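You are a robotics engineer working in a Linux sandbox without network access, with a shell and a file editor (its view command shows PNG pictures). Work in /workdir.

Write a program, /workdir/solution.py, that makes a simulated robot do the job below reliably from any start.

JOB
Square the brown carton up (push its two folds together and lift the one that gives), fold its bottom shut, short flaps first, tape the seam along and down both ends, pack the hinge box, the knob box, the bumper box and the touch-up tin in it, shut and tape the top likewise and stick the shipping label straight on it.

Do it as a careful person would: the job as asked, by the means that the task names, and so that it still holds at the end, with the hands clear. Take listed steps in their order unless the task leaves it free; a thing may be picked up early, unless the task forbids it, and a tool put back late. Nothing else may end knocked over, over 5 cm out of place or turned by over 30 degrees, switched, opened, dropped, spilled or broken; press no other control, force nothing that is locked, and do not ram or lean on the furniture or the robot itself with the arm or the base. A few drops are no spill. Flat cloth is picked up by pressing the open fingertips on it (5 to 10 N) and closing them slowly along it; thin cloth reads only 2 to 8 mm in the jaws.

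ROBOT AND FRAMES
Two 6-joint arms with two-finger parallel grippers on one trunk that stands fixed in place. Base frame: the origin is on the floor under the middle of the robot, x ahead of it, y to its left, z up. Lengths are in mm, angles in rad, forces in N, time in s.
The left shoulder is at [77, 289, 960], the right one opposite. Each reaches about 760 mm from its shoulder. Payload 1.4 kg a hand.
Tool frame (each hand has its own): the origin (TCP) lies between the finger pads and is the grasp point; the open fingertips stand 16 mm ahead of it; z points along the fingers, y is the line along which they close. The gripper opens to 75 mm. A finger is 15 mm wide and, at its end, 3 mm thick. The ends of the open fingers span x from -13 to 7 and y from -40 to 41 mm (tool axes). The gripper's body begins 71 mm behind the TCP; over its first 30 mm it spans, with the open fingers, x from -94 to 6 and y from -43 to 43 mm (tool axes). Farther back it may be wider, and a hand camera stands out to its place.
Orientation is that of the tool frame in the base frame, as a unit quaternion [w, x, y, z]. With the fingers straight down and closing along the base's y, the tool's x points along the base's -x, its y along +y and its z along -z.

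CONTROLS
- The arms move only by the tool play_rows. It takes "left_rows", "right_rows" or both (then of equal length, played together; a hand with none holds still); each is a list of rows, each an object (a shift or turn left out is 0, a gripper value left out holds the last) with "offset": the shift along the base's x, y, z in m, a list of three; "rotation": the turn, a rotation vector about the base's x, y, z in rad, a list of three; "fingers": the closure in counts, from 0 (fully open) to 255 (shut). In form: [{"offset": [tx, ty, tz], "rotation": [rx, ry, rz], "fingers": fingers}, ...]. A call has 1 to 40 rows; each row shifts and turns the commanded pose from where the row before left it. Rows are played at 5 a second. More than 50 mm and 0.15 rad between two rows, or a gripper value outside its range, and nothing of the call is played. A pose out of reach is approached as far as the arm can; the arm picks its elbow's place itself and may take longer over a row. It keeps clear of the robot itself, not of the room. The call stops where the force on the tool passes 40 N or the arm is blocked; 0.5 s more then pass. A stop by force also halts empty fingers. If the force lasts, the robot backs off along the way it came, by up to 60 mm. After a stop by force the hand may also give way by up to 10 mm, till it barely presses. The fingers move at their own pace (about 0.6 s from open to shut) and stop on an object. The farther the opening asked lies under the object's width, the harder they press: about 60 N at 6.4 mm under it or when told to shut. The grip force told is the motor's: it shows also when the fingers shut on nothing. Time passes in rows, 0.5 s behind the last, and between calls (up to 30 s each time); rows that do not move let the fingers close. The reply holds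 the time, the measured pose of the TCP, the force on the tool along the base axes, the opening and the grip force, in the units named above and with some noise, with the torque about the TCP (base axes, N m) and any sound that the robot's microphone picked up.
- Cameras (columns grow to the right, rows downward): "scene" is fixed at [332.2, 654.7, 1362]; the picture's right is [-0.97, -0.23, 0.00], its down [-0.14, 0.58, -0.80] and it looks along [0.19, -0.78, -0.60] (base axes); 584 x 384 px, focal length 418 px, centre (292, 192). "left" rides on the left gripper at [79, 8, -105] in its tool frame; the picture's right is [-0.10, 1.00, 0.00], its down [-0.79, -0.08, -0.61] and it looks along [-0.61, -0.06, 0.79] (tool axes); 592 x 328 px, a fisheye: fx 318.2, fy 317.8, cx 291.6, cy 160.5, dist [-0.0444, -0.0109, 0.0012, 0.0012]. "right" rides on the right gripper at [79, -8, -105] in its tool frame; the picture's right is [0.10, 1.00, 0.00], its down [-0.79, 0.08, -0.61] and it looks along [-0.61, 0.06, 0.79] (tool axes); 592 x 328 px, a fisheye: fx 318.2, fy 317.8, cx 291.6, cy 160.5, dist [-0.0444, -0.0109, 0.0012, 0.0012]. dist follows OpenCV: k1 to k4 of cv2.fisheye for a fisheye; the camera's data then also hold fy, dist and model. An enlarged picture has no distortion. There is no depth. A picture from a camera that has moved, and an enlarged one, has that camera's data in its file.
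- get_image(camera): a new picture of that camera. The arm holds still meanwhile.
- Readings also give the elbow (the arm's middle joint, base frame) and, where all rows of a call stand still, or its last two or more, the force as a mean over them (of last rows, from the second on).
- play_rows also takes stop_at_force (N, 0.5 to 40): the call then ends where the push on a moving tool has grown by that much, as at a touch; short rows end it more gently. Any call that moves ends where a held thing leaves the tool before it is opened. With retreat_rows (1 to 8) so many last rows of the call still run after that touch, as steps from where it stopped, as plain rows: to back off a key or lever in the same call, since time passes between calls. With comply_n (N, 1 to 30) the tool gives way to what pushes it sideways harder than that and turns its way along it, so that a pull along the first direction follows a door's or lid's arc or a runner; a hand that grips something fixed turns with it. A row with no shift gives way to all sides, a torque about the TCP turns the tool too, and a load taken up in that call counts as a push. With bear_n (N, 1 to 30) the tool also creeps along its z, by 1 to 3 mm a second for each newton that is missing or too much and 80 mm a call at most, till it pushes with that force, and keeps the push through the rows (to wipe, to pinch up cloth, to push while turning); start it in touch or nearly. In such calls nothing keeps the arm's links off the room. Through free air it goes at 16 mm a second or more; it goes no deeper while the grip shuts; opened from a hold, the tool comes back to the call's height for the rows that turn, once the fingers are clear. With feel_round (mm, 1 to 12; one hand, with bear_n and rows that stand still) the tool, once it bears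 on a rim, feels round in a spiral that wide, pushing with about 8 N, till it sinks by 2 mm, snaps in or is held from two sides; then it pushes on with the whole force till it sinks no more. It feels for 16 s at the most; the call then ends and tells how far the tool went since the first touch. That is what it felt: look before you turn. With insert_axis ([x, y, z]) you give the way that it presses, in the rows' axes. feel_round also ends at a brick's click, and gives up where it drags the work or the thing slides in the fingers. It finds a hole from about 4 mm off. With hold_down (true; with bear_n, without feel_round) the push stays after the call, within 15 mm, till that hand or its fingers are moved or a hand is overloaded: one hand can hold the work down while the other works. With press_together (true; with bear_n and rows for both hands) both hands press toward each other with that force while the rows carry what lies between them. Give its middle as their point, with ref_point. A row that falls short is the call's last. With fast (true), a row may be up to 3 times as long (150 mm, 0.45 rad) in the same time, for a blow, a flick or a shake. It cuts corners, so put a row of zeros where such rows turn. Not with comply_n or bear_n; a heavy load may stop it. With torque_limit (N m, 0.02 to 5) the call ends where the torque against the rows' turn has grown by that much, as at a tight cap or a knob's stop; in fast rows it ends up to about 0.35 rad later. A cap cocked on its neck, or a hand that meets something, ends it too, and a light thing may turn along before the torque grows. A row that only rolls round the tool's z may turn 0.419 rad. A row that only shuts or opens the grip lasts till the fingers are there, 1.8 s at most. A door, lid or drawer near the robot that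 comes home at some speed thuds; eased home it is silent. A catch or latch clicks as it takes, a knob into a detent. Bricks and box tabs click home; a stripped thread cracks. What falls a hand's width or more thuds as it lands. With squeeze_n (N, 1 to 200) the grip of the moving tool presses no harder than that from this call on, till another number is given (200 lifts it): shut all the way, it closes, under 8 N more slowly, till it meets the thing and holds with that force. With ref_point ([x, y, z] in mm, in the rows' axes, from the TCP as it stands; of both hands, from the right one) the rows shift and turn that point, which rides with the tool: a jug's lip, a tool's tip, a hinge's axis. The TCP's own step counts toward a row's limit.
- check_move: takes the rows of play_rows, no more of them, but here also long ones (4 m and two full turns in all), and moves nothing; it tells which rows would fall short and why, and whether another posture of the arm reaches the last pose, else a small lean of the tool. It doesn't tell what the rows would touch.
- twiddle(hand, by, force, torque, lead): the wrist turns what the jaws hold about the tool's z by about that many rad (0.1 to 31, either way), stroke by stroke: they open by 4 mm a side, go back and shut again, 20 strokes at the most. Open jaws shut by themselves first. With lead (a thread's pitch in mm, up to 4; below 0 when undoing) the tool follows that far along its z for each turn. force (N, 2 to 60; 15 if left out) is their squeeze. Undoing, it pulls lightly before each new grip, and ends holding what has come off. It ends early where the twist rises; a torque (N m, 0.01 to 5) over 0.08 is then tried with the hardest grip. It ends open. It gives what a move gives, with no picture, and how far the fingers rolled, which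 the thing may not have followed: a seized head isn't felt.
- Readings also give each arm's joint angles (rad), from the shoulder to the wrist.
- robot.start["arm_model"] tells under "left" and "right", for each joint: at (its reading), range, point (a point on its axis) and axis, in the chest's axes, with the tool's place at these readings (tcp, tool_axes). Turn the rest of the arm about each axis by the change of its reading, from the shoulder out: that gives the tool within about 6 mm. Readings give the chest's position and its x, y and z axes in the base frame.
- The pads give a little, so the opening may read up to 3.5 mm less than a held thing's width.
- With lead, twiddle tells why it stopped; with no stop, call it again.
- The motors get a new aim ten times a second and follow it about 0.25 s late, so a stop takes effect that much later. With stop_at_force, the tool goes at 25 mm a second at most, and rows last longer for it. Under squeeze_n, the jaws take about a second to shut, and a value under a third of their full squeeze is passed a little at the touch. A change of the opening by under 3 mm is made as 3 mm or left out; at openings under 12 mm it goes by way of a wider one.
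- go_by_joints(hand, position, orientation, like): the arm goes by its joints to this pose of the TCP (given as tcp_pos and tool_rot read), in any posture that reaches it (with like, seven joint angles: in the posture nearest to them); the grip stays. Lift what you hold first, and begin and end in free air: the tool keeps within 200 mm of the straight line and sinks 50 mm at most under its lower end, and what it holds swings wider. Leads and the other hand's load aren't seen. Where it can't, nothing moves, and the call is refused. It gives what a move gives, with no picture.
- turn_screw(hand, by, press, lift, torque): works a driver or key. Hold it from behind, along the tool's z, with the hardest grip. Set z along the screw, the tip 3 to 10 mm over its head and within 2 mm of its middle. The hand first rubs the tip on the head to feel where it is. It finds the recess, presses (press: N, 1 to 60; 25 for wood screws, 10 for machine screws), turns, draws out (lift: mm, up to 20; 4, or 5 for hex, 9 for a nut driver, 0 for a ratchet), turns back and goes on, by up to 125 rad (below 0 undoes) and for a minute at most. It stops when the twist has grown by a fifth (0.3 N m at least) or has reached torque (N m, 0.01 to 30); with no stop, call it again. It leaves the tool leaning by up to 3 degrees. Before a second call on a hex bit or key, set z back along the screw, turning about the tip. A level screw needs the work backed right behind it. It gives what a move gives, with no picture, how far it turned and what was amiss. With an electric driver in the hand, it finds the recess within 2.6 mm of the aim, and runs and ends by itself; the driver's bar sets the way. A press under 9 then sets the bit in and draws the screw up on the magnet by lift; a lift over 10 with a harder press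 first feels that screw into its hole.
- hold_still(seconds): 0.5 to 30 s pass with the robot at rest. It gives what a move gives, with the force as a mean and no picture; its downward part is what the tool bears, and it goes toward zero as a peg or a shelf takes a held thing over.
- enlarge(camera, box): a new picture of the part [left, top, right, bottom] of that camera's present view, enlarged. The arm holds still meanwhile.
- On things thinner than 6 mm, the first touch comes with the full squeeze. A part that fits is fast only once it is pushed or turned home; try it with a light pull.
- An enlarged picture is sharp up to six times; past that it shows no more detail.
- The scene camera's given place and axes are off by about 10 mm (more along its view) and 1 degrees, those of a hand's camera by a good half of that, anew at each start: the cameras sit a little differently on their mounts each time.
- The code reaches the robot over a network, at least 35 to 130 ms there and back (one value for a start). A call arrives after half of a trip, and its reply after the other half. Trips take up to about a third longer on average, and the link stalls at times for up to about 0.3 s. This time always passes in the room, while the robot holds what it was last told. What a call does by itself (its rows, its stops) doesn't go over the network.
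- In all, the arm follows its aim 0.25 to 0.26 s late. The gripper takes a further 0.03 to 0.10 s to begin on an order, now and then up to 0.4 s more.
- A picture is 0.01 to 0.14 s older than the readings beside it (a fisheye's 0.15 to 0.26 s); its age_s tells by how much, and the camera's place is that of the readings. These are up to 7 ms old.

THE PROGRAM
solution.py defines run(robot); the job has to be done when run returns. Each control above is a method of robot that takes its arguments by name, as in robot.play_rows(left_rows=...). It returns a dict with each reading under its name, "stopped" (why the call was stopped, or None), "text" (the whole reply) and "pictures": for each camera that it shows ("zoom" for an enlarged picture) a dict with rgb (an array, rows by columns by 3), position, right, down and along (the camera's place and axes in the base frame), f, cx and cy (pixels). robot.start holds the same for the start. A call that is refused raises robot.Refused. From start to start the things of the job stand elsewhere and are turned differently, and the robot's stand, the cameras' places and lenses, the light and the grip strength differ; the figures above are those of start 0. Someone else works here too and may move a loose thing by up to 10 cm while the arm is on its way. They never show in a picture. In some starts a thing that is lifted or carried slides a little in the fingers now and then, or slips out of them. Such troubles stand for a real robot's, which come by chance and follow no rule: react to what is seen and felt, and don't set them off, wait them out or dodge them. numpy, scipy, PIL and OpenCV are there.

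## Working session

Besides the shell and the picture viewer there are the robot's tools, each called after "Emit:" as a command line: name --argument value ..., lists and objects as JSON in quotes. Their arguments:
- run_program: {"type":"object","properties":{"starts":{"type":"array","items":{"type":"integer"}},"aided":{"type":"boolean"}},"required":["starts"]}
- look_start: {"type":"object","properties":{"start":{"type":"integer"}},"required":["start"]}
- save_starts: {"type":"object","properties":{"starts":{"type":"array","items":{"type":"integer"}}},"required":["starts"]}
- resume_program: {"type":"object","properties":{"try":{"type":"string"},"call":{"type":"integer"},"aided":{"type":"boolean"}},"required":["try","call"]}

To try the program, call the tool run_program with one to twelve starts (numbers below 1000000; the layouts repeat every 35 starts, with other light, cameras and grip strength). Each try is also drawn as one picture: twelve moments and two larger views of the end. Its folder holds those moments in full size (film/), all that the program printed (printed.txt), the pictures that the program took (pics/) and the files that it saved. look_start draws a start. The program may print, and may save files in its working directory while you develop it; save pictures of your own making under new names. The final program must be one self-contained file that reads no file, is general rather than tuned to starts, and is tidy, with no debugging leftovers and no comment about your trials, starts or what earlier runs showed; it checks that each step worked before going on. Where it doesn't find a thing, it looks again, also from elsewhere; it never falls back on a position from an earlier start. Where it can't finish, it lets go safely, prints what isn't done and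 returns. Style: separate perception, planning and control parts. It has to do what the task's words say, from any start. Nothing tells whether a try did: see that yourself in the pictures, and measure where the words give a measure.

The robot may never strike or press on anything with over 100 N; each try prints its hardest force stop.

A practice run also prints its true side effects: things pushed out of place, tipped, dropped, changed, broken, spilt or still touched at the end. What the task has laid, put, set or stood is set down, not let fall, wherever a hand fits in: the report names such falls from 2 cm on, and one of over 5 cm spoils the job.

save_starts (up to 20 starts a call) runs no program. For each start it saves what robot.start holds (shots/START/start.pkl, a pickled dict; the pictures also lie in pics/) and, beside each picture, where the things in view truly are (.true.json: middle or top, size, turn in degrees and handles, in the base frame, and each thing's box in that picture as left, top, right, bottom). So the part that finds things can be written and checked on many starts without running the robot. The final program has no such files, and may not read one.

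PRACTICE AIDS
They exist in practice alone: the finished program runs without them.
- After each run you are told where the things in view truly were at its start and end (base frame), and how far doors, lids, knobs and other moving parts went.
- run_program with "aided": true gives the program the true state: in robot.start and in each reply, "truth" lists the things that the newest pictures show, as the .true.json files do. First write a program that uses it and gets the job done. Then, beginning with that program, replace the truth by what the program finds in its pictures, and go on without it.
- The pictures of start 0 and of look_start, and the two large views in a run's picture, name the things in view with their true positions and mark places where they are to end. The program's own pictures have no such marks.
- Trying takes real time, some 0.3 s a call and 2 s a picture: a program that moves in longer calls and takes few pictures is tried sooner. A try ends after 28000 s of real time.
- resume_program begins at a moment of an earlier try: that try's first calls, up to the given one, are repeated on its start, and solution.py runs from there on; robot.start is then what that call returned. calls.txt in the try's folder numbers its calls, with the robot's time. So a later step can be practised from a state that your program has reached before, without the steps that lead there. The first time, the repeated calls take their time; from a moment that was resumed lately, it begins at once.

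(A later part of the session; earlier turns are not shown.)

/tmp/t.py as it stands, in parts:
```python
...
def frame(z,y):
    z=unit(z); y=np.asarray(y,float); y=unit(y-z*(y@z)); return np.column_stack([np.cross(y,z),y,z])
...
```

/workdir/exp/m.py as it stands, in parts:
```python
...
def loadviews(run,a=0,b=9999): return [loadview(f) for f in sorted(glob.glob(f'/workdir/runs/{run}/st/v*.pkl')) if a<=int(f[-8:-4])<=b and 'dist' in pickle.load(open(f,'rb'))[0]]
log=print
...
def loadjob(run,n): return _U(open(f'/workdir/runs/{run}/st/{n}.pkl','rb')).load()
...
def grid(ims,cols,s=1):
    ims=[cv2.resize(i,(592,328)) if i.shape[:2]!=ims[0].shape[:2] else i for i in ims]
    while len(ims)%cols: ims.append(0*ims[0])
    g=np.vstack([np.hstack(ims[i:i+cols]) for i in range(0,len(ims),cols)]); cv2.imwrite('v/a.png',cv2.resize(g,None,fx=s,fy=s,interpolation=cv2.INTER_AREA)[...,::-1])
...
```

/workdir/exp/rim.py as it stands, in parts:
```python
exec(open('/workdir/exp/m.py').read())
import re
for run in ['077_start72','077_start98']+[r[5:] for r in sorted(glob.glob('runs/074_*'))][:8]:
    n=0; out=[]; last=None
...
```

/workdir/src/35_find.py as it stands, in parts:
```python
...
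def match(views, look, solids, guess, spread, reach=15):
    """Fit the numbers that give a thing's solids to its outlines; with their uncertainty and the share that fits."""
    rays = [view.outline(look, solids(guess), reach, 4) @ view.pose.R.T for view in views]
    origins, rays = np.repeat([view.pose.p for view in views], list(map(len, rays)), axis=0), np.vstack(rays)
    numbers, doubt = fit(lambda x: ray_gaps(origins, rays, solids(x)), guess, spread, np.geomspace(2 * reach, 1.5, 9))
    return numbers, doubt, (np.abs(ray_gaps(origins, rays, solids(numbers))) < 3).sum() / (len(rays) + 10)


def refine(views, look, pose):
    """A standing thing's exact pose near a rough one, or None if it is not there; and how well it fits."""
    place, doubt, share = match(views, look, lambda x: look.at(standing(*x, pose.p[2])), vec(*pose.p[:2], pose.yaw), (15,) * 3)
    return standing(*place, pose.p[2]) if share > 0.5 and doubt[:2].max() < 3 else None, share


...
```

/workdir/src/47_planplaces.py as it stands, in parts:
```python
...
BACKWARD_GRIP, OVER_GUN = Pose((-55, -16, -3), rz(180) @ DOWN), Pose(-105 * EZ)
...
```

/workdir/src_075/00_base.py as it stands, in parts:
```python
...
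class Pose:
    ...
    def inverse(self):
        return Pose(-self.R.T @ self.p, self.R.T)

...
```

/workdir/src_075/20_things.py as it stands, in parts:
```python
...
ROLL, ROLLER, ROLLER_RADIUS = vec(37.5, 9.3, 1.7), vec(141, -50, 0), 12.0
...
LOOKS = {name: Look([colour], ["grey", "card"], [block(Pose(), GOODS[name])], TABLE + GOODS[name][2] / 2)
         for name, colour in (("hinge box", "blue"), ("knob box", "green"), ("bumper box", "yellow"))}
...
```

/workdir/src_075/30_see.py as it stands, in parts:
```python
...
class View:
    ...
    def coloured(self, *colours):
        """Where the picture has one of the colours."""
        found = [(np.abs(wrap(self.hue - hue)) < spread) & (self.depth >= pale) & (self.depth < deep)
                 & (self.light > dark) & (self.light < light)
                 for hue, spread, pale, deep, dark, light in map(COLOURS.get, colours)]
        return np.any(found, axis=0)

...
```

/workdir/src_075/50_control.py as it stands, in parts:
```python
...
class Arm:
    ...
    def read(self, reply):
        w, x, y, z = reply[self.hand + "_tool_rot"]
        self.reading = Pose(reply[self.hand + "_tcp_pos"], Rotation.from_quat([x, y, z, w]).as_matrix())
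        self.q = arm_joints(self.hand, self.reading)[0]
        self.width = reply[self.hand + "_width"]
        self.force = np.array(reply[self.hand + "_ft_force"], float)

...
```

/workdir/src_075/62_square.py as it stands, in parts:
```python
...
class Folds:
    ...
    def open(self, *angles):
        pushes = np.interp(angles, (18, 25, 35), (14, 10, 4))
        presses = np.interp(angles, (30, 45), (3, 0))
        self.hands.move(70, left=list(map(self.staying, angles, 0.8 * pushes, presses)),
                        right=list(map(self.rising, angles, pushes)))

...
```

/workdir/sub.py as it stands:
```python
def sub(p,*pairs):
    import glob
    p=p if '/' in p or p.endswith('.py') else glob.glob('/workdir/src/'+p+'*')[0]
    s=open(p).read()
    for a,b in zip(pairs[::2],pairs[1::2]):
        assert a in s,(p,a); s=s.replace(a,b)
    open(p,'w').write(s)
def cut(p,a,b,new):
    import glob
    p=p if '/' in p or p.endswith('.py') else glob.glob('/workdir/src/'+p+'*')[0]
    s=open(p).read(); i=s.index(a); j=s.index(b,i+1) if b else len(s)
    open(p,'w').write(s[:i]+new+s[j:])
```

```bash
cd /workdir && cat > /tmp/a.py <<'E'
exec(open('/workdir/exp/m.py').read())
run='077_start72'
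vs=[v for v in loadviews(run,300,660) if v.camera=='left']
print([v.n for v in vs])
ims=[]
for v in vs:
    if any(abs(v.n-k)<=1 for k in (380,441,516,573,629)) or any(0<=k-v.n<=3 for k in (390,451,527,584,639)):
        im=v.rgb.copy(); cv2.putText(im,str(v.n),(2,20),0,0.7,(255,255,0),2); ims.append(im)
grid(ims,3,0.75)
E
python3 /tmp/a.py; sed -n '/^#44[0-9]/,/^#452/p' runs/077_start72/log.txt | cut -c1-260 | head -40; grep -n "GRIP\|OVER_GUN" src/4*.py | head -20; sed -n 172,185p src/35_find.py; cat exp/g4.py
```

```text
[301, 309, 317, 320, 330, 338, 346, 349, 360, 373, 381, 389, 392, 404, 416, 423, 435, 443, 450, 453, 464, 491, 498, 510, 518, 526, 529, 540, 567, 575, 583, 586, 597, 623, 631, 638, 641, 652]
#441 t899.6 l aim [413.8 543.2 871. ] err [-1.1  2.7 -3.8] [-0.2  0.1 -0.6] P [ 0.  -0.2  0.5] w 64.9 g 10
   APP tape gun (([6.5, 1.8, 0. ]), (0.1)) 0.82
#444 t903.1 l aim [420.3 544.9 766. ] err [-3.3  1.7 -5.8] [-0.5  0.6 -0.3] P [ 0.  -0.3  1.2] w 64.9 g 14
#446 t905.2 l aim [420.3 544.9 766. ] err [ -5.4  -3.3 -10.1] [-0.9  1.  -0.6] P [-0.3 -0.1  1.8] w 64.9 g 15
#447 t906.2 l aim [420.3 544.9 766. ] err [-0.6  0.7 -0.6] [ 0.1 -0.1 -0.5] P [-0.2 -0.2  1.4] w 64.9 g 20
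#448 t907.8 l aim [420.3 544.9 766. ] err [-1.   0.3  0.6] [-0.   0.1 -0.5] P [ 0.  -0.1  0.9] w 21.8 g 19
#451 t911.6 l aim [420.3 544.9 876. ] err [-5.3  3.6  0.6] [ 1.   1.1 -0.3] P [ 2.1 -1.4 -8.3] w 21.8 g 14
  SHIFT 0.0
#454 t916.2 r aim [ 454.1   64.2 1007.2] err [ 0.8  0.4 -4.1] [-0.6  0.9  0.1] P [-0.1 -0.3  0.6] w 74.8 g 10
   BARE [0.0]
#458 t919.6 r aim [ 454.1   64.2 1007.2] err [ 2.1  3.6 -0.7] [0.1 0.1 0.5] P [ 0.1 -0.4  0.2] w 74.8 g 10
#459 t920.6 r aim [ 454.1   64.2 1007.2] err [-0.5  1.2 -0.4] [-0.  -0.1  0.2] P [-0.1 -0.7  0.4] w 74.8 g 10
#460 t925.0 r aim [451.6  69.7 929.2] err [1.7 0.9 0.8] [ 0.  -0.3 -0.7] P [  0.1  -0.5 -11.6] w 74.8 g 83
  HOLD [47.   6.1  0.8]
#462 t933.6 l aim [265.4 -24.9 889.2] err [ -4.3   9.7 -12.3] [1.9 0.8 0. ] P [ 0.6 -1.1 -0. ] w 21.8 g 36
  SHIFT 0.0
#465 t936.2 l aim [284.4 -16.  886.2] err [ -2.5  11.4 -11.8] [1.7 1.  0.6] P [ 0.8 -1.9 -0.8] w 21.8 g 48
  R [-142.7    0.   -43. ] [-140.1   11.4  -54.8] [-0.  -2.  -0.8] [48, 83]
#467 t938.7 l aim [284.4 -16.  886.2] err [-2.   6.1 -9.6] [1.  0.6 0.1] P [ 0.4  0.2 -0.9] w 21.8 g 37
#468 t940.2 l aim [284.4 -16.  886.2] err [-0.2 -0.2 -1.3] [-0.  -0.1 -0.2] P [ 2.7 -4.4 -6.6] w 21.8 g 37
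#469 t944.2 l aim [290.8 -13.  895.2] err [ 2.9 -0.7  1.7] [-0.7  0.1  0.2] P [ 10.9  -6.1 -10.5] w 21.8 g 52
#469 t944.2 r aim [451.6  69.7 929.2] err [-3.5  0.5  1. ] [0.3 0.1 0.9] P [ -1.8  -1.9 -11.9] w 74.8 g 91
  R [-135.7    0.   -34. ] [-133.4   -1.9  -32.3] [  7.2 -10.1 -10.5] [52, 91]
  TEXT 470 heard: rip
#470 t945.9 l aim [290.8 -13.  905.4] err [ 4.3 -2.7  7.5] [-1.3 -0.3  0.3] P [ 11.4  -7.  -11.3] w 21.8 g 47
  R [-135.7    0.   -23.8] [-132.9   -4.2  -16.3] [  7.3 -11.2 -11.3] [47, 92]
#471 t947.3 l aim [290.8 -13.  908.9] err [ 4.3 -2.   4.4] [-1.1 -0.2  0.2] P [ 10.7  -5.6 -10. ] w 21.8 g 50
  R [-135.7    0.   -20.3] [-132.7   -3.6  -15.9] [  7.2  -9.7 -10. ] [50, 92]
#472 t948.7 l aim [290.8 -13.  912.4] err [ 3.9 -1.7  4.1] [-1.  -0.1  0.3] P [ 10.7  -5.7 -10. ] w 21.8 g 50
  R [-135.7    0.   -16.8] [-132.9   -3.2  -12.8] [  7.2  -9.8 -10. ] [50, 92]
#473 t950.3 l aim [293.3 -11.8 912.4] err [ 3.4 -1.9  4.9] [-1.  -0.4  0.3] P [ 4.1 -5.4 -7. ] w 21.8 g 33
#473 t950.3 r aim [451.6  69.7 929.2] err [-3.7  1.7  1.4] [ 0.5 -0.1  0.9] P [  0.6  -0.4 -12. ] w 74.8 g 82
  R [-135.7    0.   -16.8] [-133.4   -3.2  -11.9] [ 1.4 -6.6 -7. ] [33, 82]
#474 t952.1 l aim [295.1 -10.9 941.2] err [ 1.5 -3.7  7.4] [-1.3 -0.5 -0.3] P [ 5.  -8.2 -9.6] w 21.8 g 29
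  R [-133.7    0.    12. ] [-133.9   -4.    19.4] [ 1.1 -9.6 -9.6] [29, 83]
#475 t953.7 l aim [309.3  -4.2 944.2] err [-12.6  -7.1  -2.5] [-1.1  2.1 -1.5] P [ 3.2 -2.  -3.2] w 21.8 g 36
  R [-118.    0.   15.] [-132.4   -1.    12.5] [ 2.  -3.2 -3.2] [36, 83]
#476 t954.7 l aim [313.8  -2.1 941.2] err [-20.8  -2.2 -18.8] [ 0.8  4.1 -1.7] P [0.6 2.8 2.2] w 21.8 g 30
  R [-113.    0.   12.] [-132.8    6.9   -6.8] [1.7 2.3 2.2] [30, 83]
#477 t956.3 l aim [323.2   2.4 941.2] err [-30.2  -4.9 -20.7] [ 0.4  5.8 -2.6] P [ 2.3  2.2 -1.9] w 21.8 g 34
src/47_planplaces.py:6:FORWARD_GRIPS = [Pose((-68, -16, -3), ry(-lean) @ DOWN) for lean in range(0, 50, 7)]
src/47_planplaces.py:7:BACKWARD_GRIP, OVER_GUN = Pose((-55, -16, -3), rz(180) @ DOWN), Pose(-105 * EZ)
src/47_planplaces.py:8:ANY_GRIPS = [Pose(BACKWARD_GRIP.p, ry(lean) @ BACKWARD_GRIP.R) for lean in range(0, 22, 7)] + FORWARD_GRIPS
src/47_planplaces.py:23:def gun_grip(job, poses, grips=FORWARD_GRIPS):
src/47_planplaces.py:29:               for pose in poses for tool in (grip, grip @ OVER_GUN, grip.shifted(25 * EZ))):
src/47_planplaces.py:43:    return astray < 0.25 or (astray < 1 and gun_grip(job, [gun], [BACKWARD_GRIP]) is not None)
src/47_planplaces.py:58:                and gun_grip(job, [pose], [BACKWARD_GRIP]) and gun_grip(job, [home, pose])):
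src/47_planplaces.py:66:    here, there = ([grip for grip in ANY_GRIPS if gun_grip(job, [pose], [grip])] for pose in (gun, job.gun_place))
    return min([np.divide(*np.nanpercentile(light, (10, 90))) for light in lights if np.isfinite(light).sum() > 30] + [1])


def roll_shift(before, after):
    """By how many pixels the rim of the held tape gun's roll has shifted between two pictures of the holding hand."""
    was, now = (ndimage.maximum_filter1d(view.coloured("gaudy")[:170, 70:220], 15, axis=0).argmin(0) for view in (before, after))
    return np.percentile(np.abs(now - was), 35)


def bare_share(view, carton):
    """In what share of the carton's expected picture the bare table shows."""
    rows, columns = (index[::23] for index in np.nonzero(view.mask("table", "card", "tape")))
    inside = ray_gaps(view.pose.p, view.rays(np.column_stack([columns, rows])) @ view.pose.R.T, carton.solids) < -6
    return view.mask("table")[rows, columns][inside].sum() / (inside.sum() + 100)
_stow=stow_good
def stow_good(job,name,across,support,nudge):
    if not nudge: return _stow(job,name,across,support,nudge)
    _stow(job,name,np.sign(nudge)*12,support,0); job.packed.remove(name); job.things[name]=standing(*job.carton.pose.p[:2],0,762); raise Failure('test fall')
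_creep=Seam.creep
def creep(self,way,goal,*a,**k):
    _creep(self,way,goal,*a,**k)
    if goal==-43: log('DAB'); dab_far_end(self)
Seam.creep=creep
_sh=shove_good
def shove_good(job,name,behind,above,place):
    a=job.hands.right
    for z in (above,max(FLOOR+GOODS[name][2]-BITE,763)):
        log('SHOVE',name,behind,z,box_gaps(a.spheres_at(a.build.joints(inside(job,behind,z))[0])[3:],job.carton.panels).min())
    _sh(job,name,behind,above,place)
def main(robot,job,H):
    CAP[0]=1250; steps(job)
```

View /workdir/v/a.png

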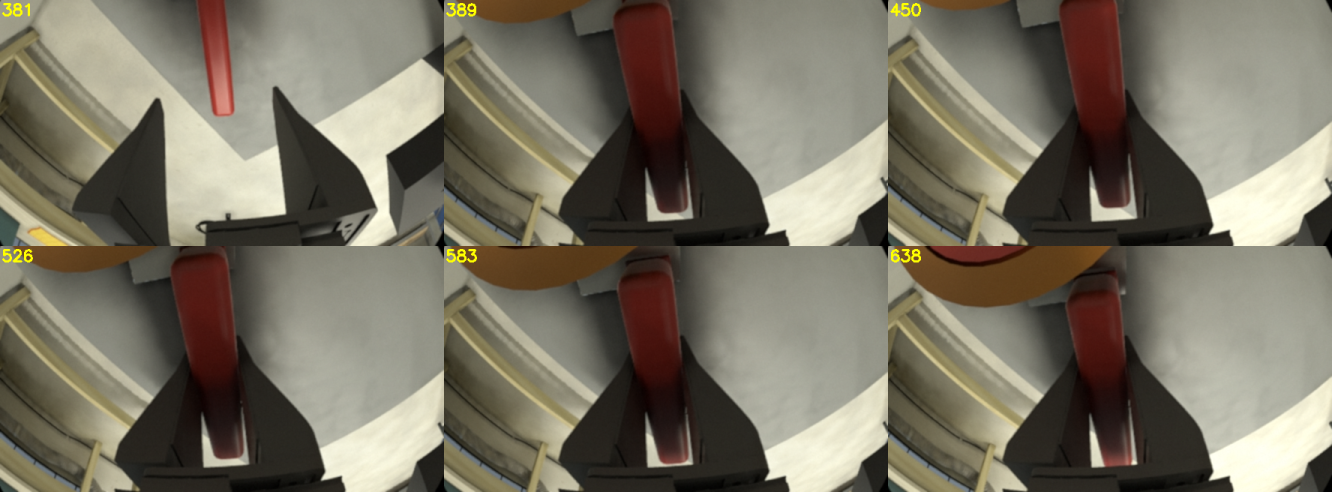

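```bash
cd /workdir && sed -n '/^def refine/,/^def /p' src/3*.py; sed -n '/^def fit(/,/^def /p' src/3*.py; cat > /tmp/a.py <<'E'
exec(open('/workdir/exp/m.py').read())
run='077_start72'
import re
n=0
for l in open(f'runs/{run}/log.txt'):
    if l[0]=='#': n=int(l[1:].split()[0])
    if ('APP tape' in l or 'SHIFT' in l or 'FAIL' in l or 'FETCH' in l) and 280<n<400: print(n,l.rstrip()[:120])
for k in (309,338,381,443,518,575,631):
    v=loadviews(run,k,k)[0]; 
    try: job,T=loadjob(run,k)
    except Exception as e: print(k,e); continue
    p0=p=job.things['tape gun']; out=[]
    for i in range(5):
        p,s=refine([v],LOOKS['tape gun'],p)
        if p is None: break
        out.append((np.round(p0.inverse()(p.p)[:2],1).tolist(),round(s,2)))
    t=(v.T or {}).get('tape gun') if isinstance(v.T,dict) else None
    print(k,p0.p,round(p0.yaw,1),out, t and (t['centre'],t['yaw']))
E
python3 /tmp/a.py
```

```text
def refine(views, look, pose):
    """A standing thing's exact pose near a rough one, or None if it is not there; and how well it fits."""
    place, doubt, share = match(views, look, lambda x: look.at(standing(*x, pose.p[2])), vec(*pose.p[:2], pose.yaw), (15,) * 3)
    return standing(*place, pose.p[2]) if share > 0.5 and doubt[:2].max() < 3 else None, share


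def locate(views, look, allowed=True):
def fit(residuals, guess, spread, scales=(12, 8, 5, 3, 2, 1.5, 1.5), start=None):
    """Robust least squares near a guess, ever stricter; gives the estimate and its uncertainty."""
    guess, spread = np.array(guess, float), np.array(spread, float)
    x = np.zeros(len(guess)) if start is None else (start - guess) / spread
    for scale in scales:
        errors = residuals(guess + x * spread)
        slopes = np.array([residuals(guess + (x + step) * spread) - errors for step in np.eye(len(x)) / 100]) * 100
        weighted = slopes / (1 + (errors / scale) ** 2) ** 2 / (scale + 1) ** 2
        information = weighted @ slopes.T + np.eye(len(x))
        x = x - np.linalg.solve(information, weighted @ errors + x)
    return guess + x * spread, spread * np.sqrt(np.diag(np.linalg.inv(information)))


# ----------------------------------------------------------------------------
# Perception: finding the things
# ----------------------------------------------------------------------------

CELL = 4.0
GRID = np.dstack(np.meshgrid(np.arange(130, 940, CELL), np.arange(-720, 760, CELL), indexing="ij"))


def from_above(view, image, height):
307    APP tape gun (([-0.4, -0.7,  0. ]), (-0.2)) 0.92
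318   SHIFT 65.0
318 FAIL the tape gun has slid in the fingers 3 ['tape_seam', 'check_gun']
336    APP tape gun (([7., 1., 0.]), (-0.4)) 0.82
347   SHIFT 1.0
358   SHIFT 13.0
358 FAIL the tape gun has slid in the fingers 3 ['tape_seam', 'check_gun']
379    APP tape gun (([5.6, 1.5, 0. ]), (-0.1)) 0.82
390   SHIFT 3.0
309 [457.06 527.18 769.  ] -29.9 [([-0.0, -0.8], np.float64(0.92)), ([-0.0, -0.8], np.float64(0.92)), ([-0.0, -0.8], np.float64(0.92)), ([-0.0, -0.8], np.float64(0.92)), ([-0.0, -0.8], np.float64(0.92))] None
338 [456.65 526.47 769.  ] -30.1 [([5.5, 4.4], np.float64(0.82))] None
381 [463.61 527.47 769.  ] -30.5 [([4.1, 4.1], np.float64(0.82))] None
443 [469.23 528.96 769.  ] -30.6 [([4.7, 4.8], np.float64(0.82)), ([8.6, 4.8], np.float64(0.83))] None
518 [475.77 530.71 769.  ] -30.5 [([3.9, 3.9], np.float64(0.84))] None
575 [481.13 532.05 769.  ] -30.3 [([4.8, 2.8], np.float64(0.84)), ([7.4, 2.8], np.float64(0.84))] None
631 [486.71 532.06 769.  ] -30.9 [([5.7, 3.8], np.float64(0.84)), ([17.7, 3.7], np.float64(0.9)), ([17.9, 3.7], np.float64(0.9)), ([17.9, 3.7], np.float64(0.9)), ([17.9, 3.7], np.float64(0.9))] None
```

```bash
cd /workdir && cat > /tmp/a.py <<'E'
import glob,re,collections,numpy as np
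D=collections.defaultdict(list)
for f in sorted(glob.glob('runs/0[67]*/log.txt')):
    if int(f[5:8])<66: continue
    for l in open(f):
        m=re.match(r'\s+APP ([a-z -]+) \(\(\[(.*?)\]\), \((.*?)\)\) ([\d.]+)',l)
        if m: D[m[1]].append((float(m[4]),round(float(np.linalg.norm([float(x) for x in m[2].split(',')])),1),f[5:-8]))
for k,v in D.items():
    s=np.array([x[0] for x in v]); print(k,len(v),np.percentile(s,(0,5,25,50,100)))
print(sorted(D['tape gun'])[:40])
E
python3 /tmp/a.py; cat exp/drystub.py; sed -n 20,75p src/47_planplaces.py
```

```text
hinge box 70 [0.76   0.8335 0.88   0.91   0.92  ]
bumper box 123 [0.54 0.77 0.81 0.85 0.91]
tape gun 211 [0.56 0.62 0.74 0.82 0.92]
touch-up tin 37 [0.74  0.808 0.84  0.86  0.87 ]
knob box 48 [0.61   0.727  0.8475 0.88   0.92  ]
label 17 [0.55  0.574 0.63  0.67  0.86 ]
[(0.56, 4.2, '070_start64'), (0.58, 1.9, '068_start8'), (0.58, 3.1, '068_start22'), (0.58, 3.4, '070_start57'), (0.59, 0.6, '068_start10'), (0.59, 2.6, '070_start38'), (0.59, 4.6, '070_start55'), (0.61, 7.8, '068_start12'), (0.62, 1.3, '070_start39'), (0.62, 3.2, '070_start49'), (0.62, 3.5, '068_start5'), (0.62, 5.2, '070_start52'), (0.62, 5.2, '070_start55'), (0.63, 1.2, '068_start8'), (0.63, 2.1, '067_start12'), (0.63, 3.8, '068_start17'), (0.63, 6.8, '070_start49'), (0.64, 0.8, '074_start98'), (0.64, 1.3, '070_start52'), (0.64, 1.9, '068_start3'), (0.65, 1.6, '067_start8'), (0.65, 3.1, '070_start52'), (0.65, 4.6, '070_start49'), (0.65, 4.9, '070_start39'), (0.66, 1.1, '076_start118'), (0.67, 4.2, '070_start52'), (0.68, 1.5, '068_start5'), (0.68, 2.0, '068_start10'), (0.68, 2.0, '077_start98'), (0.68, 2.6, '070_start67'), (0.68, 6.0, '068_start12'), (0.69, 3.1, '068_start10'), (0.69, 4.3, '074_start91'), (0.69, 8.8, '070_start38'), (0.7, 2.5, '068_start17'),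 (0.7, 4.2, '068_start10'), (0.71, 1.8, '070_start61'), (0.72, 0.4, '074_start70'), (0.72, 2.2, '074_start70'), (0.72, 2.2, '074_start71')]
G['bare_share']=lambda v,c:0
G['shows_inside']=lambda *a:True
G['refine']=lambda views,look,pose:(None if look is LOOKS['label'] and S['job'].hands.right.aim.pose.p[2]>pose.p[2]+120 and not S['job'].labelled else pose,1)
Hands.listen=lambda s:'rip'
G['roll_shift']=lambda a,b:0
G['tape_share']=lambda a,b:1
G['bare_depth']=lambda *a:99
    return places, reserved


def gun_grip(job, poses, grips=FORWARD_GRIPS):
    """The first of some grips with which the left hand can take the gun at all of some places, or None."""
    arm, obstacles = copy.copy(job.hands.left), job.surroundings("tape gun") + job.carton.panels
    arm.prepare((0, 0, 0), 65)
    for grip in grips:
        if all(ease(arm, pose @ tool, job.hands.right.spheres, obstacles) > 0.5
               for pose in poses for tool in (grip, grip @ OVER_GUN, grip.shifted(25 * EZ))):
            return grip
    return None


def lies_safely(job, gun):
    """Whether the gun's head is well on the table at a place."""
    return gun(ROLL)[0] > job.edge + 55 and gun(ROLL)[1] < job.left_edge - 55


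def gun_ready(job):
    """Whether the gun lies about where it was parked, so that it can be taken for taping."""
    gun = job.things["tape gun"]
    astray = max(np.divide(gun.gap(job.gun_place), (60, 0.4)))
    return astray < 0.25 or (astray < 1 and gun_grip(job, [gun], [BACKWARD_GRIP]) is not None)


def gun_park(job):
    """A place near the gun's own, out of the carton's way, where its handle can be gripped either way round; or None."""
    home, others, spheres = job.things["tape gun"], job.surroundings("tape gun") + job.carton.panels, gun_spheres()

    def merit(pose):
        room = min(box_gaps(placed(pose, spheres), job.reserved).min(), 40)
        return room - 0.08 * np.linalg.norm(pose.p - home.p) - 0.1 * abs(pose.yaw - home.yaw)

    poses = [standing(x, y, yaw, home.p[2]) for x in np.arange(300, 640, 20) for yaw in range(-90, 1, 10)
             for y in np.arange(job.left_edge - 50, 280, -20)]
    for pose in sorted(poses, key=merit, reverse=True):
        if (lies_safely(job, pose) and box_gaps(placed(pose, spheres), others).min() > 12
                and gun_grip(job, [pose], [BACKWARD_GRIP]) and gun_grip(job, [home, pose])):
            return pose
    return None


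def gun_carries(job):
    """Each a grip on the stray gun and a place to carry it to: its parking place, or one to grip it anew for that."""
    gun, others = job.things["tape gun"], job.surroundings("tape gun") + job.carton.panels
    here, there = ([grip for grip in ANY_GRIPS if gun_grip(job, [pose], [grip])] for pose in (gun, job.gun_place))
    yield from ((grip, job.gun_place) for grip in here if grip in there)
    for x, y, yaw in itertools.product(range(400, 650, 40), range(330, 520, 60), range(0, 360, 20)) if here else ():
        pose = standing(x, y, yaw, gun.p[2])
        if lies_safely(job, pose) and box_gaps(placed(pose, gun_spheres()), others).min() > 15:
            grip = gun_grip(job, [pose], here)
            if grip and gun_grip(job, [pose], there):
                yield grip, pose
```

```bash
cd /workdir && PYTHONPATH=. python3 - <<'E'
from sub import *
cut('35','def roll_shift','def bare_share','''def roll_rim(view):
    """Pixels along the rim of the held tape gun's roll, in a picture of the holding hand."""
    columns = np.arange(70, 220)
    rows = ndimage.maximum_filter1d(view.coloured("gaudy")[:170, columns], 15, axis=0).argmin(0) - 7
    return np.column_stack([columns, rows])


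def roll_shift(before, after):
    """By how many pixels the held gun's roll has shifted between two pictures of the holding hand."""
    return np.percentile(np.abs(roll_rim(after) - roll_rim(before))[:, 1], 35)


def grip_error(view, camera):
    """How far off the held gun's roll is, for the camera's intended pose in the gun's frame."""
    rays = view.rays(roll_rim(view)[30:]) @ camera.R.T
    rim = camera.p + rays * (ROLL[2] + 23.5 - camera.p[2]) / rays[:, 2:]
    return np.median(np.linalg.norm((rim - ROLL)[:, :2], axis=1)) - 51.5


''')
E
cat > /tmp/a.py <<'E'
exec(open('/workdir/exp/m.py').read())
import re
A=[]
for run in [r[5:] for r in sorted(glob.glob('runs/07[0-7]_*')) if glob.glob(r+'/log.txt')]:
    n=0; out=[]; 
    L=open(f'runs/{run}/log.txt').read().splitlines()
    for i,l in enumerate(L):
        if l[0]=='#': n=int(l[1:].split()[0])
        if l.startswith('  R '):
            r=np.array(re.findall(r'-?\d+\.?\d*',l),float)
            if abs(r[0]+118)<0.01: A.append((r[3],r[5],run))
        if l.startswith('  SHIFT') and not any('HOLD' in x for x in L[max(i-4,0):i]):
            try:
                v=[v for v in loadviews(run,n-3,n) if v.camera=='left'][-1]; job,T=loadjob(run,v.n)
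                out.append(f'{n}:{grip_error(v,BACKWARD_GRIP@job.hands.left.build.mount):.1f}')
            except Exception as e: out.append('?')
    print(run,*out)
print(sorted(A)[:16]); print(np.percentile([a[0] for a in A],(10,25,50,75,100)))
E
python3 /tmp/a.py | sed 's/np.float64//g'
```

```text
070_start38
070_start39
070_start49
070_start52
070_start55
070_start57Traceback (most recent call last):
  File "/tmp/a.py", line 8, in <module>
    if l[0]=='#': n=int(l[1:].split()[0])
       ~^^^
IndexError: string index out of range
```

```bash
cd /workdir && sed -i "s/if l\[0\]=='#'/if l[:1]=='#'/" /tmp/a.py && python3 /tmp/a.py | sed 's/np.float64//g'
```

```text
070_start38
070_start39
070_start49
070_start52
070_start55
070_start57
070_start61
070_start63
070_start64
070_start67
071_start55
072_start55
073_start55 360:-11.4
074_start101 364:-1.4 759:1.3
074_start70 345:0.2 777:-0.1
074_start71 327:0.7 750:-0.9
074_start72 324:0.8 352:0.1 723:1.6
074_start85 310:1.3 685:0.6
074_start88 381:-0.6 757:1.7 786:-12.1 828:-8.7 870:-1.1
074_start91 438:-1.4 826:-1.5
074_start94 374:-0.6 740:-0.8
074_start95 380:-0.1 409:0.4 466:-0.1 508:0.3 917:-1.7
074_start96 289:2.3 370:-0.8 421:0.6 454:0.3 841:0.5
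074_start98 329:-0.9 372:0.3 752:0.9 794:-0.8
074_start99 413:-1.4 511:-2.8 589:-2.6 666:0.5 1040:-0.6
076_start118
076_start8
077_start72 318:0.2 347:-21.4 390:-23.9 451:-27.5 527:-22.3 584:-15.4 639:-8.2 1064:1.7
077_start98 389:0.8 474:0.5 559:0.0 588:-29.6 629:-36.9 678:-36.9 728:-36.9 779:-36.9 875:-0.5
[((-132.4), (12.5), '077_start72'), ((-127.5), (28.5), '077_start72'), ((-122.9), (24.9), '077_start72'), ((-120.5), (25.6), '073_start55'), ((-120.3), (22.8), '074_start91'), ((-120.2), (24.4), '074_start70'), ((-119.4), (19.2), '074_start96'), ((-119.3), (15.2), '070_start57'), ((-119.3), (16.9), '070_start39'), ((-118.6), (19.4), '070_start67'), ((-118.5), (20.4), '074_start91'), ((-118.4), (18.8), '077_start98'), ((-118.1), (23.2), '074_start85'), ((-117.9), (11.8), '070_start61'), ((-117.9), (17.4), '074_start72'), ((-117.6), (15.6), '077_start72')]
[-120.12 -117.95 -116.45 -114.78 -111.1 ]
```

```bash
cd /workdir && cat > /tmp/b.py <<'E'
import re,glob,numpy as np
for run in [r[5:] for r in sorted(glob.glob('runs/07[4-7]_*')) if glob.glob(r+'/log.txt')]:
    L=open(f'runs/{run}/log.txt').read().splitlines(); seq=[]; on=False
    for l in L:
        if l.startswith('  R '):
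            r=np.array(re.findall(r'-?\d+\.?\d*',l),float)
            if abs(r[0]-86)<0.01: on=True; seq=[f'L{r[5]:.0f}']
            elif on and r[0]>130:
                if r[2]==-72: on=False; print(run[4:],*seq)
                else: seq.append(f'({r[3]:.0f},{r[5]:.0f})')
        if on and 'heard' in l: seq.append(l.split('heard: ')[1])
        if on and 'FAIL' in l: on=False; print(run[4:],*seq,'FAIL')
E
python3 /tmp/b.py | cut -c1-200
```

```text
start72 L16 rip (148,0) (145,-3) (145,-4) rip (143,-7) rip (140,-25) (140,-32) rip (140,-38) (139,-41) (138,-37) (136,-39)
start72 L10 rip (145,-11) (138,-10) rip (139,-11) rip (138,-27) (138,-38) (138,-38) rip (138,-41) rip (136,-40) (134,-40)
start98 L8 rip (140,-17) (138,-11) rip (110,5) snap, rip (59,9) (48,8) (39,7) FAIL
start98 L8 rip (143,-11) (138,-9) rip, snap (79,14) rip (56,8) rip (44,8) (33,6) FAIL
start98 L8 rip (140,-9) (140,-12) rip (122,-7) (120,-22) (121,-32) (120,-39) (120,-41) (118,-36) (116,-32) (121,-37)
```

```bash
cd /workdir && sed -i 's/abs(r\[0\]-86)<0.01/(70<r[0]<100 and not on)/; s/07\[4-7\]/07[0-7]/' /tmp/b.py && python3 /tmp/b.py | cut -c1-170; diff <(sed -n '/^def finish_tape/,/^def /p' src_075/70_gun.py) <(sed -n '/^def finish_tape/,/^def /p' src/70_gun.py)
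```

```text
start38 L10 rip (146,-8) (136,-12) rip (137,-11) rip (134,-24) (134,-33) (134,-35) (134,-40) rip (134,-42) (132,-48)
start39 L10 rip (144,-3) (138,-2) (138,-2) (139,-7) rip (139,-6) rip (138,-28) (138,-35) rip (139,-42) (137,-44)
start39 L11 rip (146,-3) (139,-3) (139,-6) rip (140,-6) rip (139,-26) (139,-34) (139,-38) rip (139,-40) (139,-46) (138,-49)
start49 L9 rip (151,-9) (135,-14) rip (134,-8) rip (132,-22) (132,-30) (132,-40) rip (132,-47) (131,-48)
start49 L10 rip (148,-6) (136,-8) rip (136,-8) rip (136,-20) (136,-31) (136,-37) rip (136,-39) (136,-44) (134,-48)
start52 L10 rip (148,-5) (134,-19) rip (135,-10) (134,-20) rip (134,-37) rip (133,-41) (132,-50)
start52 L9 rip (148,-6) rip (135,-12) (134,-11) rip (135,-24) (134,-34) (135,-38) (134,-38) (134,-40) (134,-46)
start55 L6 rip (148,-6) (135,-14) rip (133,-13) rip (131,-25) (132,-30) (131,-36) (131,-40) (131,-43) (129,-47)
start55 L7 rip (145,-6) rip (134,-13) (136,-12) (134,-23) rip (134,-33) (134,-38) (134,-42) (131,-42)
start57 L11 rip (144,-8) (135,-15) rip (134,-14) rip (128,-24) (129,-30) (129,-36) (129,-39) rip (128,-42) (128,-46)
start61 L7 rip (145,-8) (136,-12) rip (134,-11) rip (132,-26) (132,-34) (132,-38) (133,-42) (131,-45)
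start63 L9 rip rip (88,9) (87,10) (82,5) (79,1) (74,3) (83,4) (98,7) (95,7) (96,7) (95,8) (94,7) (89,6) (83,-2) FAIL
start63 L13 rip FAIL
start67 L9 rip (146,-4) (136,-1) (137,-7) rip (136,-9) rip (135,-26) (135,-37) (135,-38) rip (135,-44) (134,-43)
start67 L11 rip (149,-4) rip (140,-10) (140,-10) rip (140,-24) (140,-29) rip (140,-40) (140,-46) (138,-46)
start55 L15 rip rip (146,-4) (145,-12) rip (144,-14) rip (141,-23) (141,-32) rip (141,-37) (141,-41) (139,-42)
start101 L9 rip (151,-3) (135,-4) (134,-7) rip (135,-7) (135,-26) (135,-32) (135,-37) (135,-40) rip (135,-44) (133,-44)
start101 L11 rip (144,-2) (135,-5) (135,-6) (135,-9) rip (136,-10) rip (136,-25) (135,-34) (136,-38) rip (136,-41) (134,-43)
start70 L9 rip (144,-3) (137,-4) (137,-9) rip (136,-9) rip (134,-26) (134,-33) (134,-40) rip (133,-43) (132,-43)
start70 L10 rip (148,-1) (137,-6) rip (138,-6) rip (137,-23) (136,-32) (137,-40) (137,-40) (135,-39)
start71 L9 rip (150,-2) (134,-10) rip (135,-10) (133,-20) rip (133,-32) (133,-38) (133,-40) (131,-43)
start71 L10 rip (146,-4) (136,-5) (136,-14) rip (137,-14) rip (137,-26) (137,-33) (136,-38) rip (136,-40) rip (136,-45) (135,-45)
start72 L11 rip (146,-6) (139,-2) (140,-4) (139,-8) rip (139,-8) (132,-28) (132,-34) (132,-39) (132,-43) (130,-43)
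start72 L9 rip (145,-4) (136,-3) (136,-5) (137,-7) rip (137,-11) rip (136,-25) (137,-32) (136,-37) rip (136,-42) (135,-41)
start85 L6 (153,-6) (136,-6) (134,-10) rip (135,-9) rip (134,-24) (134,-35) (134,-38) (134,-41) (132,-42)
start85 L8 rip (152,-2) (136,-8) rip (136,-7) (136,-16) rip (137,-31) (136,-35) (136,-40) (135,-42)
start88 L7 rip (148,-1) (134,-6) (134,-10) rip (134,-10) (132,-22) rip (132,-32) (132,-37) (132,-38) (132,-41) (130,-43)
start88 L9 rip (146,-6) (134,-8) rip (134,-10) rip (134,-24) (133,-33) (133,-40) rip (133,-43) (132,-42)
start91 L11 rip (147,-6) (138,-9) rip (136,-8) (131,-26) (131,-32) (131,-38) (131,-42) (129,-44)
start91 L11 rip (148,-4) (136,-10) rip (135,-13) rip (136,-24) (136,-32) (136,-38) rip (136,-42) (134,-43)
start94 L11 rip (151,1) (136,-12) rip (134,-10) (132,-18) rip (132,-28) (132,-37) rip (132,-40) (132,-43) (130,-47)
start94 L13 rip (154,3) (153,2) (146,-6) (136,-6) rip (136,-6) rip (136,-22) (136,-32) rip (136,-38) (136,-42) (135,-42)
start95 L8 rip (149,-2) (138,-1) (136,-5) (136,-13) rip (136,-12) (133,-22) rip (133,-33) (133,-38) (133,-41) (131,-44)
start95 L9 rip (151,-4) (135,-6) (135,-6) (135,-9) (135,-10) rip (135,-24) (135,-34) (135,-38) rip (135,-41) (133,-42)
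start96 L8 rip (144,-5) (134,-8) rip (134,-8) rip (130,-26) (130,-32) (130,-38) (130,-41) (128,-42)
start96 L10 rip (147,-7) (136,-8) rip (136,-9) rip (133,-24) (133,-31) (133,-38) rip (133,-40) (131,-42)
start96 L10 rip (148,-8) (133,-12) rip (134,-11) rip (133,-24) (133,-32) (133,-38) rip (133,-42) (132,-46)
start98 L8 rip (144,-0) (133,1) (134,-0) (134,-0) (137,-2) (139,-16) rip (134,-20) (131,-30) (130,-35) (131,-39) (131,-44) (129,-44)
start98 L7 rip (144,1) (128,5) (128,6) (129,5) (137,-7) rip (138,-18) rip (137,-28) (137,-36) rip (137,-46) (135,-45)
start99 L7 snap, rip (150,-7) (134,-9) rip (133,-3) rip (126,4) (126,4) (127,4) (128,3) (131,1) (138,-8) snap (111,-174) (111,-175)
start99 L8 (153,-5) (134,-7) rip (134,-6) rip (133,-23) (133,-31) (133,-35) (133,-42) (132,-45)
start99 L7 (152,-7) (133,-10) rip (133,-9) (133,-19) rip (132,-33) (132,-36) rip (132,-43) (131,-42)
start99 L9 rip (148,-4) (134,-9) rip (135,-8) (134,-17) rip (133,-37) (133,-41) (132,-40)
start99 L9 rip (149,-6) (135,-13) rip (134,-13) rip (134,-24) (134,-32) (134,-37) rip (133,-41) (133,-46)
start72 L16 rip (148,0) (145,-3) (145,-4) rip (143,-7) rip (140,-25) (140,-32) rip (140,-38) (139,-41) (138,-37) (136,-39)
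start72 L10 rip (145,-11) (138,-10) rip (139,-11) rip (138,-27) (138,-38) (138,-38) rip (138,-41) rip (136,-40) (134,-40)
start98 L8 rip (140,-17) (138,-11) rip (110,5) snap, rip (59,9) (48,8) (39,7) FAIL
start98 L8 rip (143,-11) (138,-9) rip, snap (79,14) rip (56,8) rip (44,8) (33,6) FAIL
start98 L8 rip (140,-9) (140,-12) rip (122,-7) (120,-22) (121,-32) (120,-39) (120,-41) (118,-36) (116,-32) (121,-37)
16a17
>     at_edge = job.hands.listen()
18c19,21
<     on_wall = job.hands.listen().partition("snap")[0]
---
>     if "rip" not in job.hands.sounds:
>         dab_far_end(seam)
>     on_wall = (at_edge + job.hands.listen()).partition("snap")[0]
27c30
< def tape_seam(job):
---
> def tail_length(job, hand):
```

```bash
cd /workdir && awk '/^#/{n=substr($1,2)} /^  R |heard|FAIL/{print n": "$0}' runs/077_start98/log.txt | awk -F: '($1>=412 && $1<=432)||($1>=498 && $1<=520)' | cut -c1-150
```

```text
412:   R [-118.    0.   15.] [-116.6   -2.3   19.7] [ 0.7 -1.6 -1.7] [30, 78]
412:   TEXT 413 heard: rip
413:   R [-113.    0.   12.] [-111.2    1.    11.5] [-0.2 -0.1 -1.5] [13, 78]
414:   R [-113.    0.   12.] [-111.4   -1.    12.6] [-0.9  6.9 -2.4] [45, 78]
414:   TEXT 415 heard: rip
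415:   R [-55.4   0.   12. ] [-68.3  -1.9  12.3] [ 0.9  1.1 -9.7] [45, 78]
416:   R [-50.5   0.   12. ] [-63.   -2.3  12.4] [ 0.9  1.4 -9.4] [45, 78]
417:   R [-47.   0.  12.] [-62.4  -1.7  12.2] [ 1.1  1.  -9.7] [45, 78]
418:   R [-43.5   0.   12. ] [-58.1  -2.3  12.2] [ 1.   1.3 -9.4] [45, 78]
419:   R [-43.5   0.   12. ] [-56.8  -2.3  12.8] [  0.9   1.3 -10.5] [54, 70]
419:   TEXT 420 heard: rip, rip, rip, rip
420:   R [86.  0. 12.] [80.8  3.1  8.3] [ 0.6  0.3 -8.9] [27, 70]
420:   TEXT 421 heard: rip
421:   R [116.   0.  12.] [112.3   3.1   8.5] [ 0.4  0.1 -9.2] [29, 70]
422:   R [139.7   0.   -6.7] [140.1   2.7 -17. ] [ 0.7 -0.   1.8] [13, 70]
423:   R [137.7   0.   -8.7] [138.1   2.5 -10.7] [-2.7 -1.5 -2.8] [16, 71]
423:   TEXT 424 heard: rip
424:   R [137.7   0.   -8.7] [110.5  10.7   4.8] [-6.1 -2.  -3.4] [26, 75]
424:   TEXT 425 heard: snap, rip
425:   R [137.7   0.  -32.6] [59.3 20.5  8.6] [-1.  -0.1 -3.3] [14, 75]
426:   R [137.7   0.  -58.4] [47.9 23.   8.3] [-1.4  0.1 -7.3] [25, 75]
427:   R [137.7   0.  -84. ] [38.6 24.6  6.8] [ -1.8   0.6 -10.6] [34, 74]
427: FAIL the tape gun's roller is stuck 5 ['tape_seam', 'finish_tape', 'creep', 'creep']
427:   TEXT 428 heard: snap
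498:   R [-113.    0.   12.] [-112.8    0.    11.3] [-0.2  0.6 -1. ] [12, 77]
499:   R [-113.    0.   12.] [-111.2   -1.8   12.2] [-1.   8.  -1.6] [45, 77]
499:   TEXT 500 heard: rip
500:   R [-54.5   0.   12. ] [-66.8  -1.8  11.9] [ 0.8  1.4 -9.3] [45, 77]
501:   R [-49.8   0.   12. ] [-63.3  -1.9  12. ] [ 0.9  1.5 -9.3] [45, 77]
502:   R [-46.3   0.   12. ] [-60.5  -2.   12. ] [ 1.   1.5 -9.4] [45, 77]
503:   R [-46.3   0.   12. ] [-60.   -2.6  12.1] [  0.9   2.  -10.1] [55, 70]
503:   TEXT 504 heard: rip, rip, rip, rip
504:   R [86. -0. 12.] [81.2  3.4  7.9] [ 0.5  0.2 -8.7] [26, 70]
504:   TEXT 505 heard: rip
505:   R [115.8  -0.   12. ] [112.    2.7   8.3] [ 0.5  0.3 -8.8] [28, 70]
506:   R [139.7  -0.   -7.1] [143.    1.1 -11.1] [ 0.1 -0.   1. ] [6, 70]
507:   R [137.7  -0.   -9.1] [137.8   3.5  -9.3] [-2.8 -1.8 -2.8] [14, 70]
507:   TEXT 508 heard: rip, snap
508:   R [137.7   0.   -9.1] [79.  11.9 14.5] [-2.6 -0.9 -2.2] [6, 74]
508:   TEXT 509 heard: rip
509:   R [137.7   0.  -37.9] [56.5 18.6  8.5] [-0.9  0.4 -4.2] [15, 74]
509:   TEXT 510 heard: rip
510:   R [137.7   0.  -63.7] [44.5 22.7  8. ] [-1.1  0.5 -7.8] [26, 74]
511:   R [137.7   0.  -89.2] [33.4 24.5  5.7] [ -1.2   1.  -10.8] [34, 74]
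511: FAIL the tape gun's roller is stuck 5 ['tape_seam', 'finish_tape', 'creep', 'creep']
514:   TEXT 515 heard: snap
```

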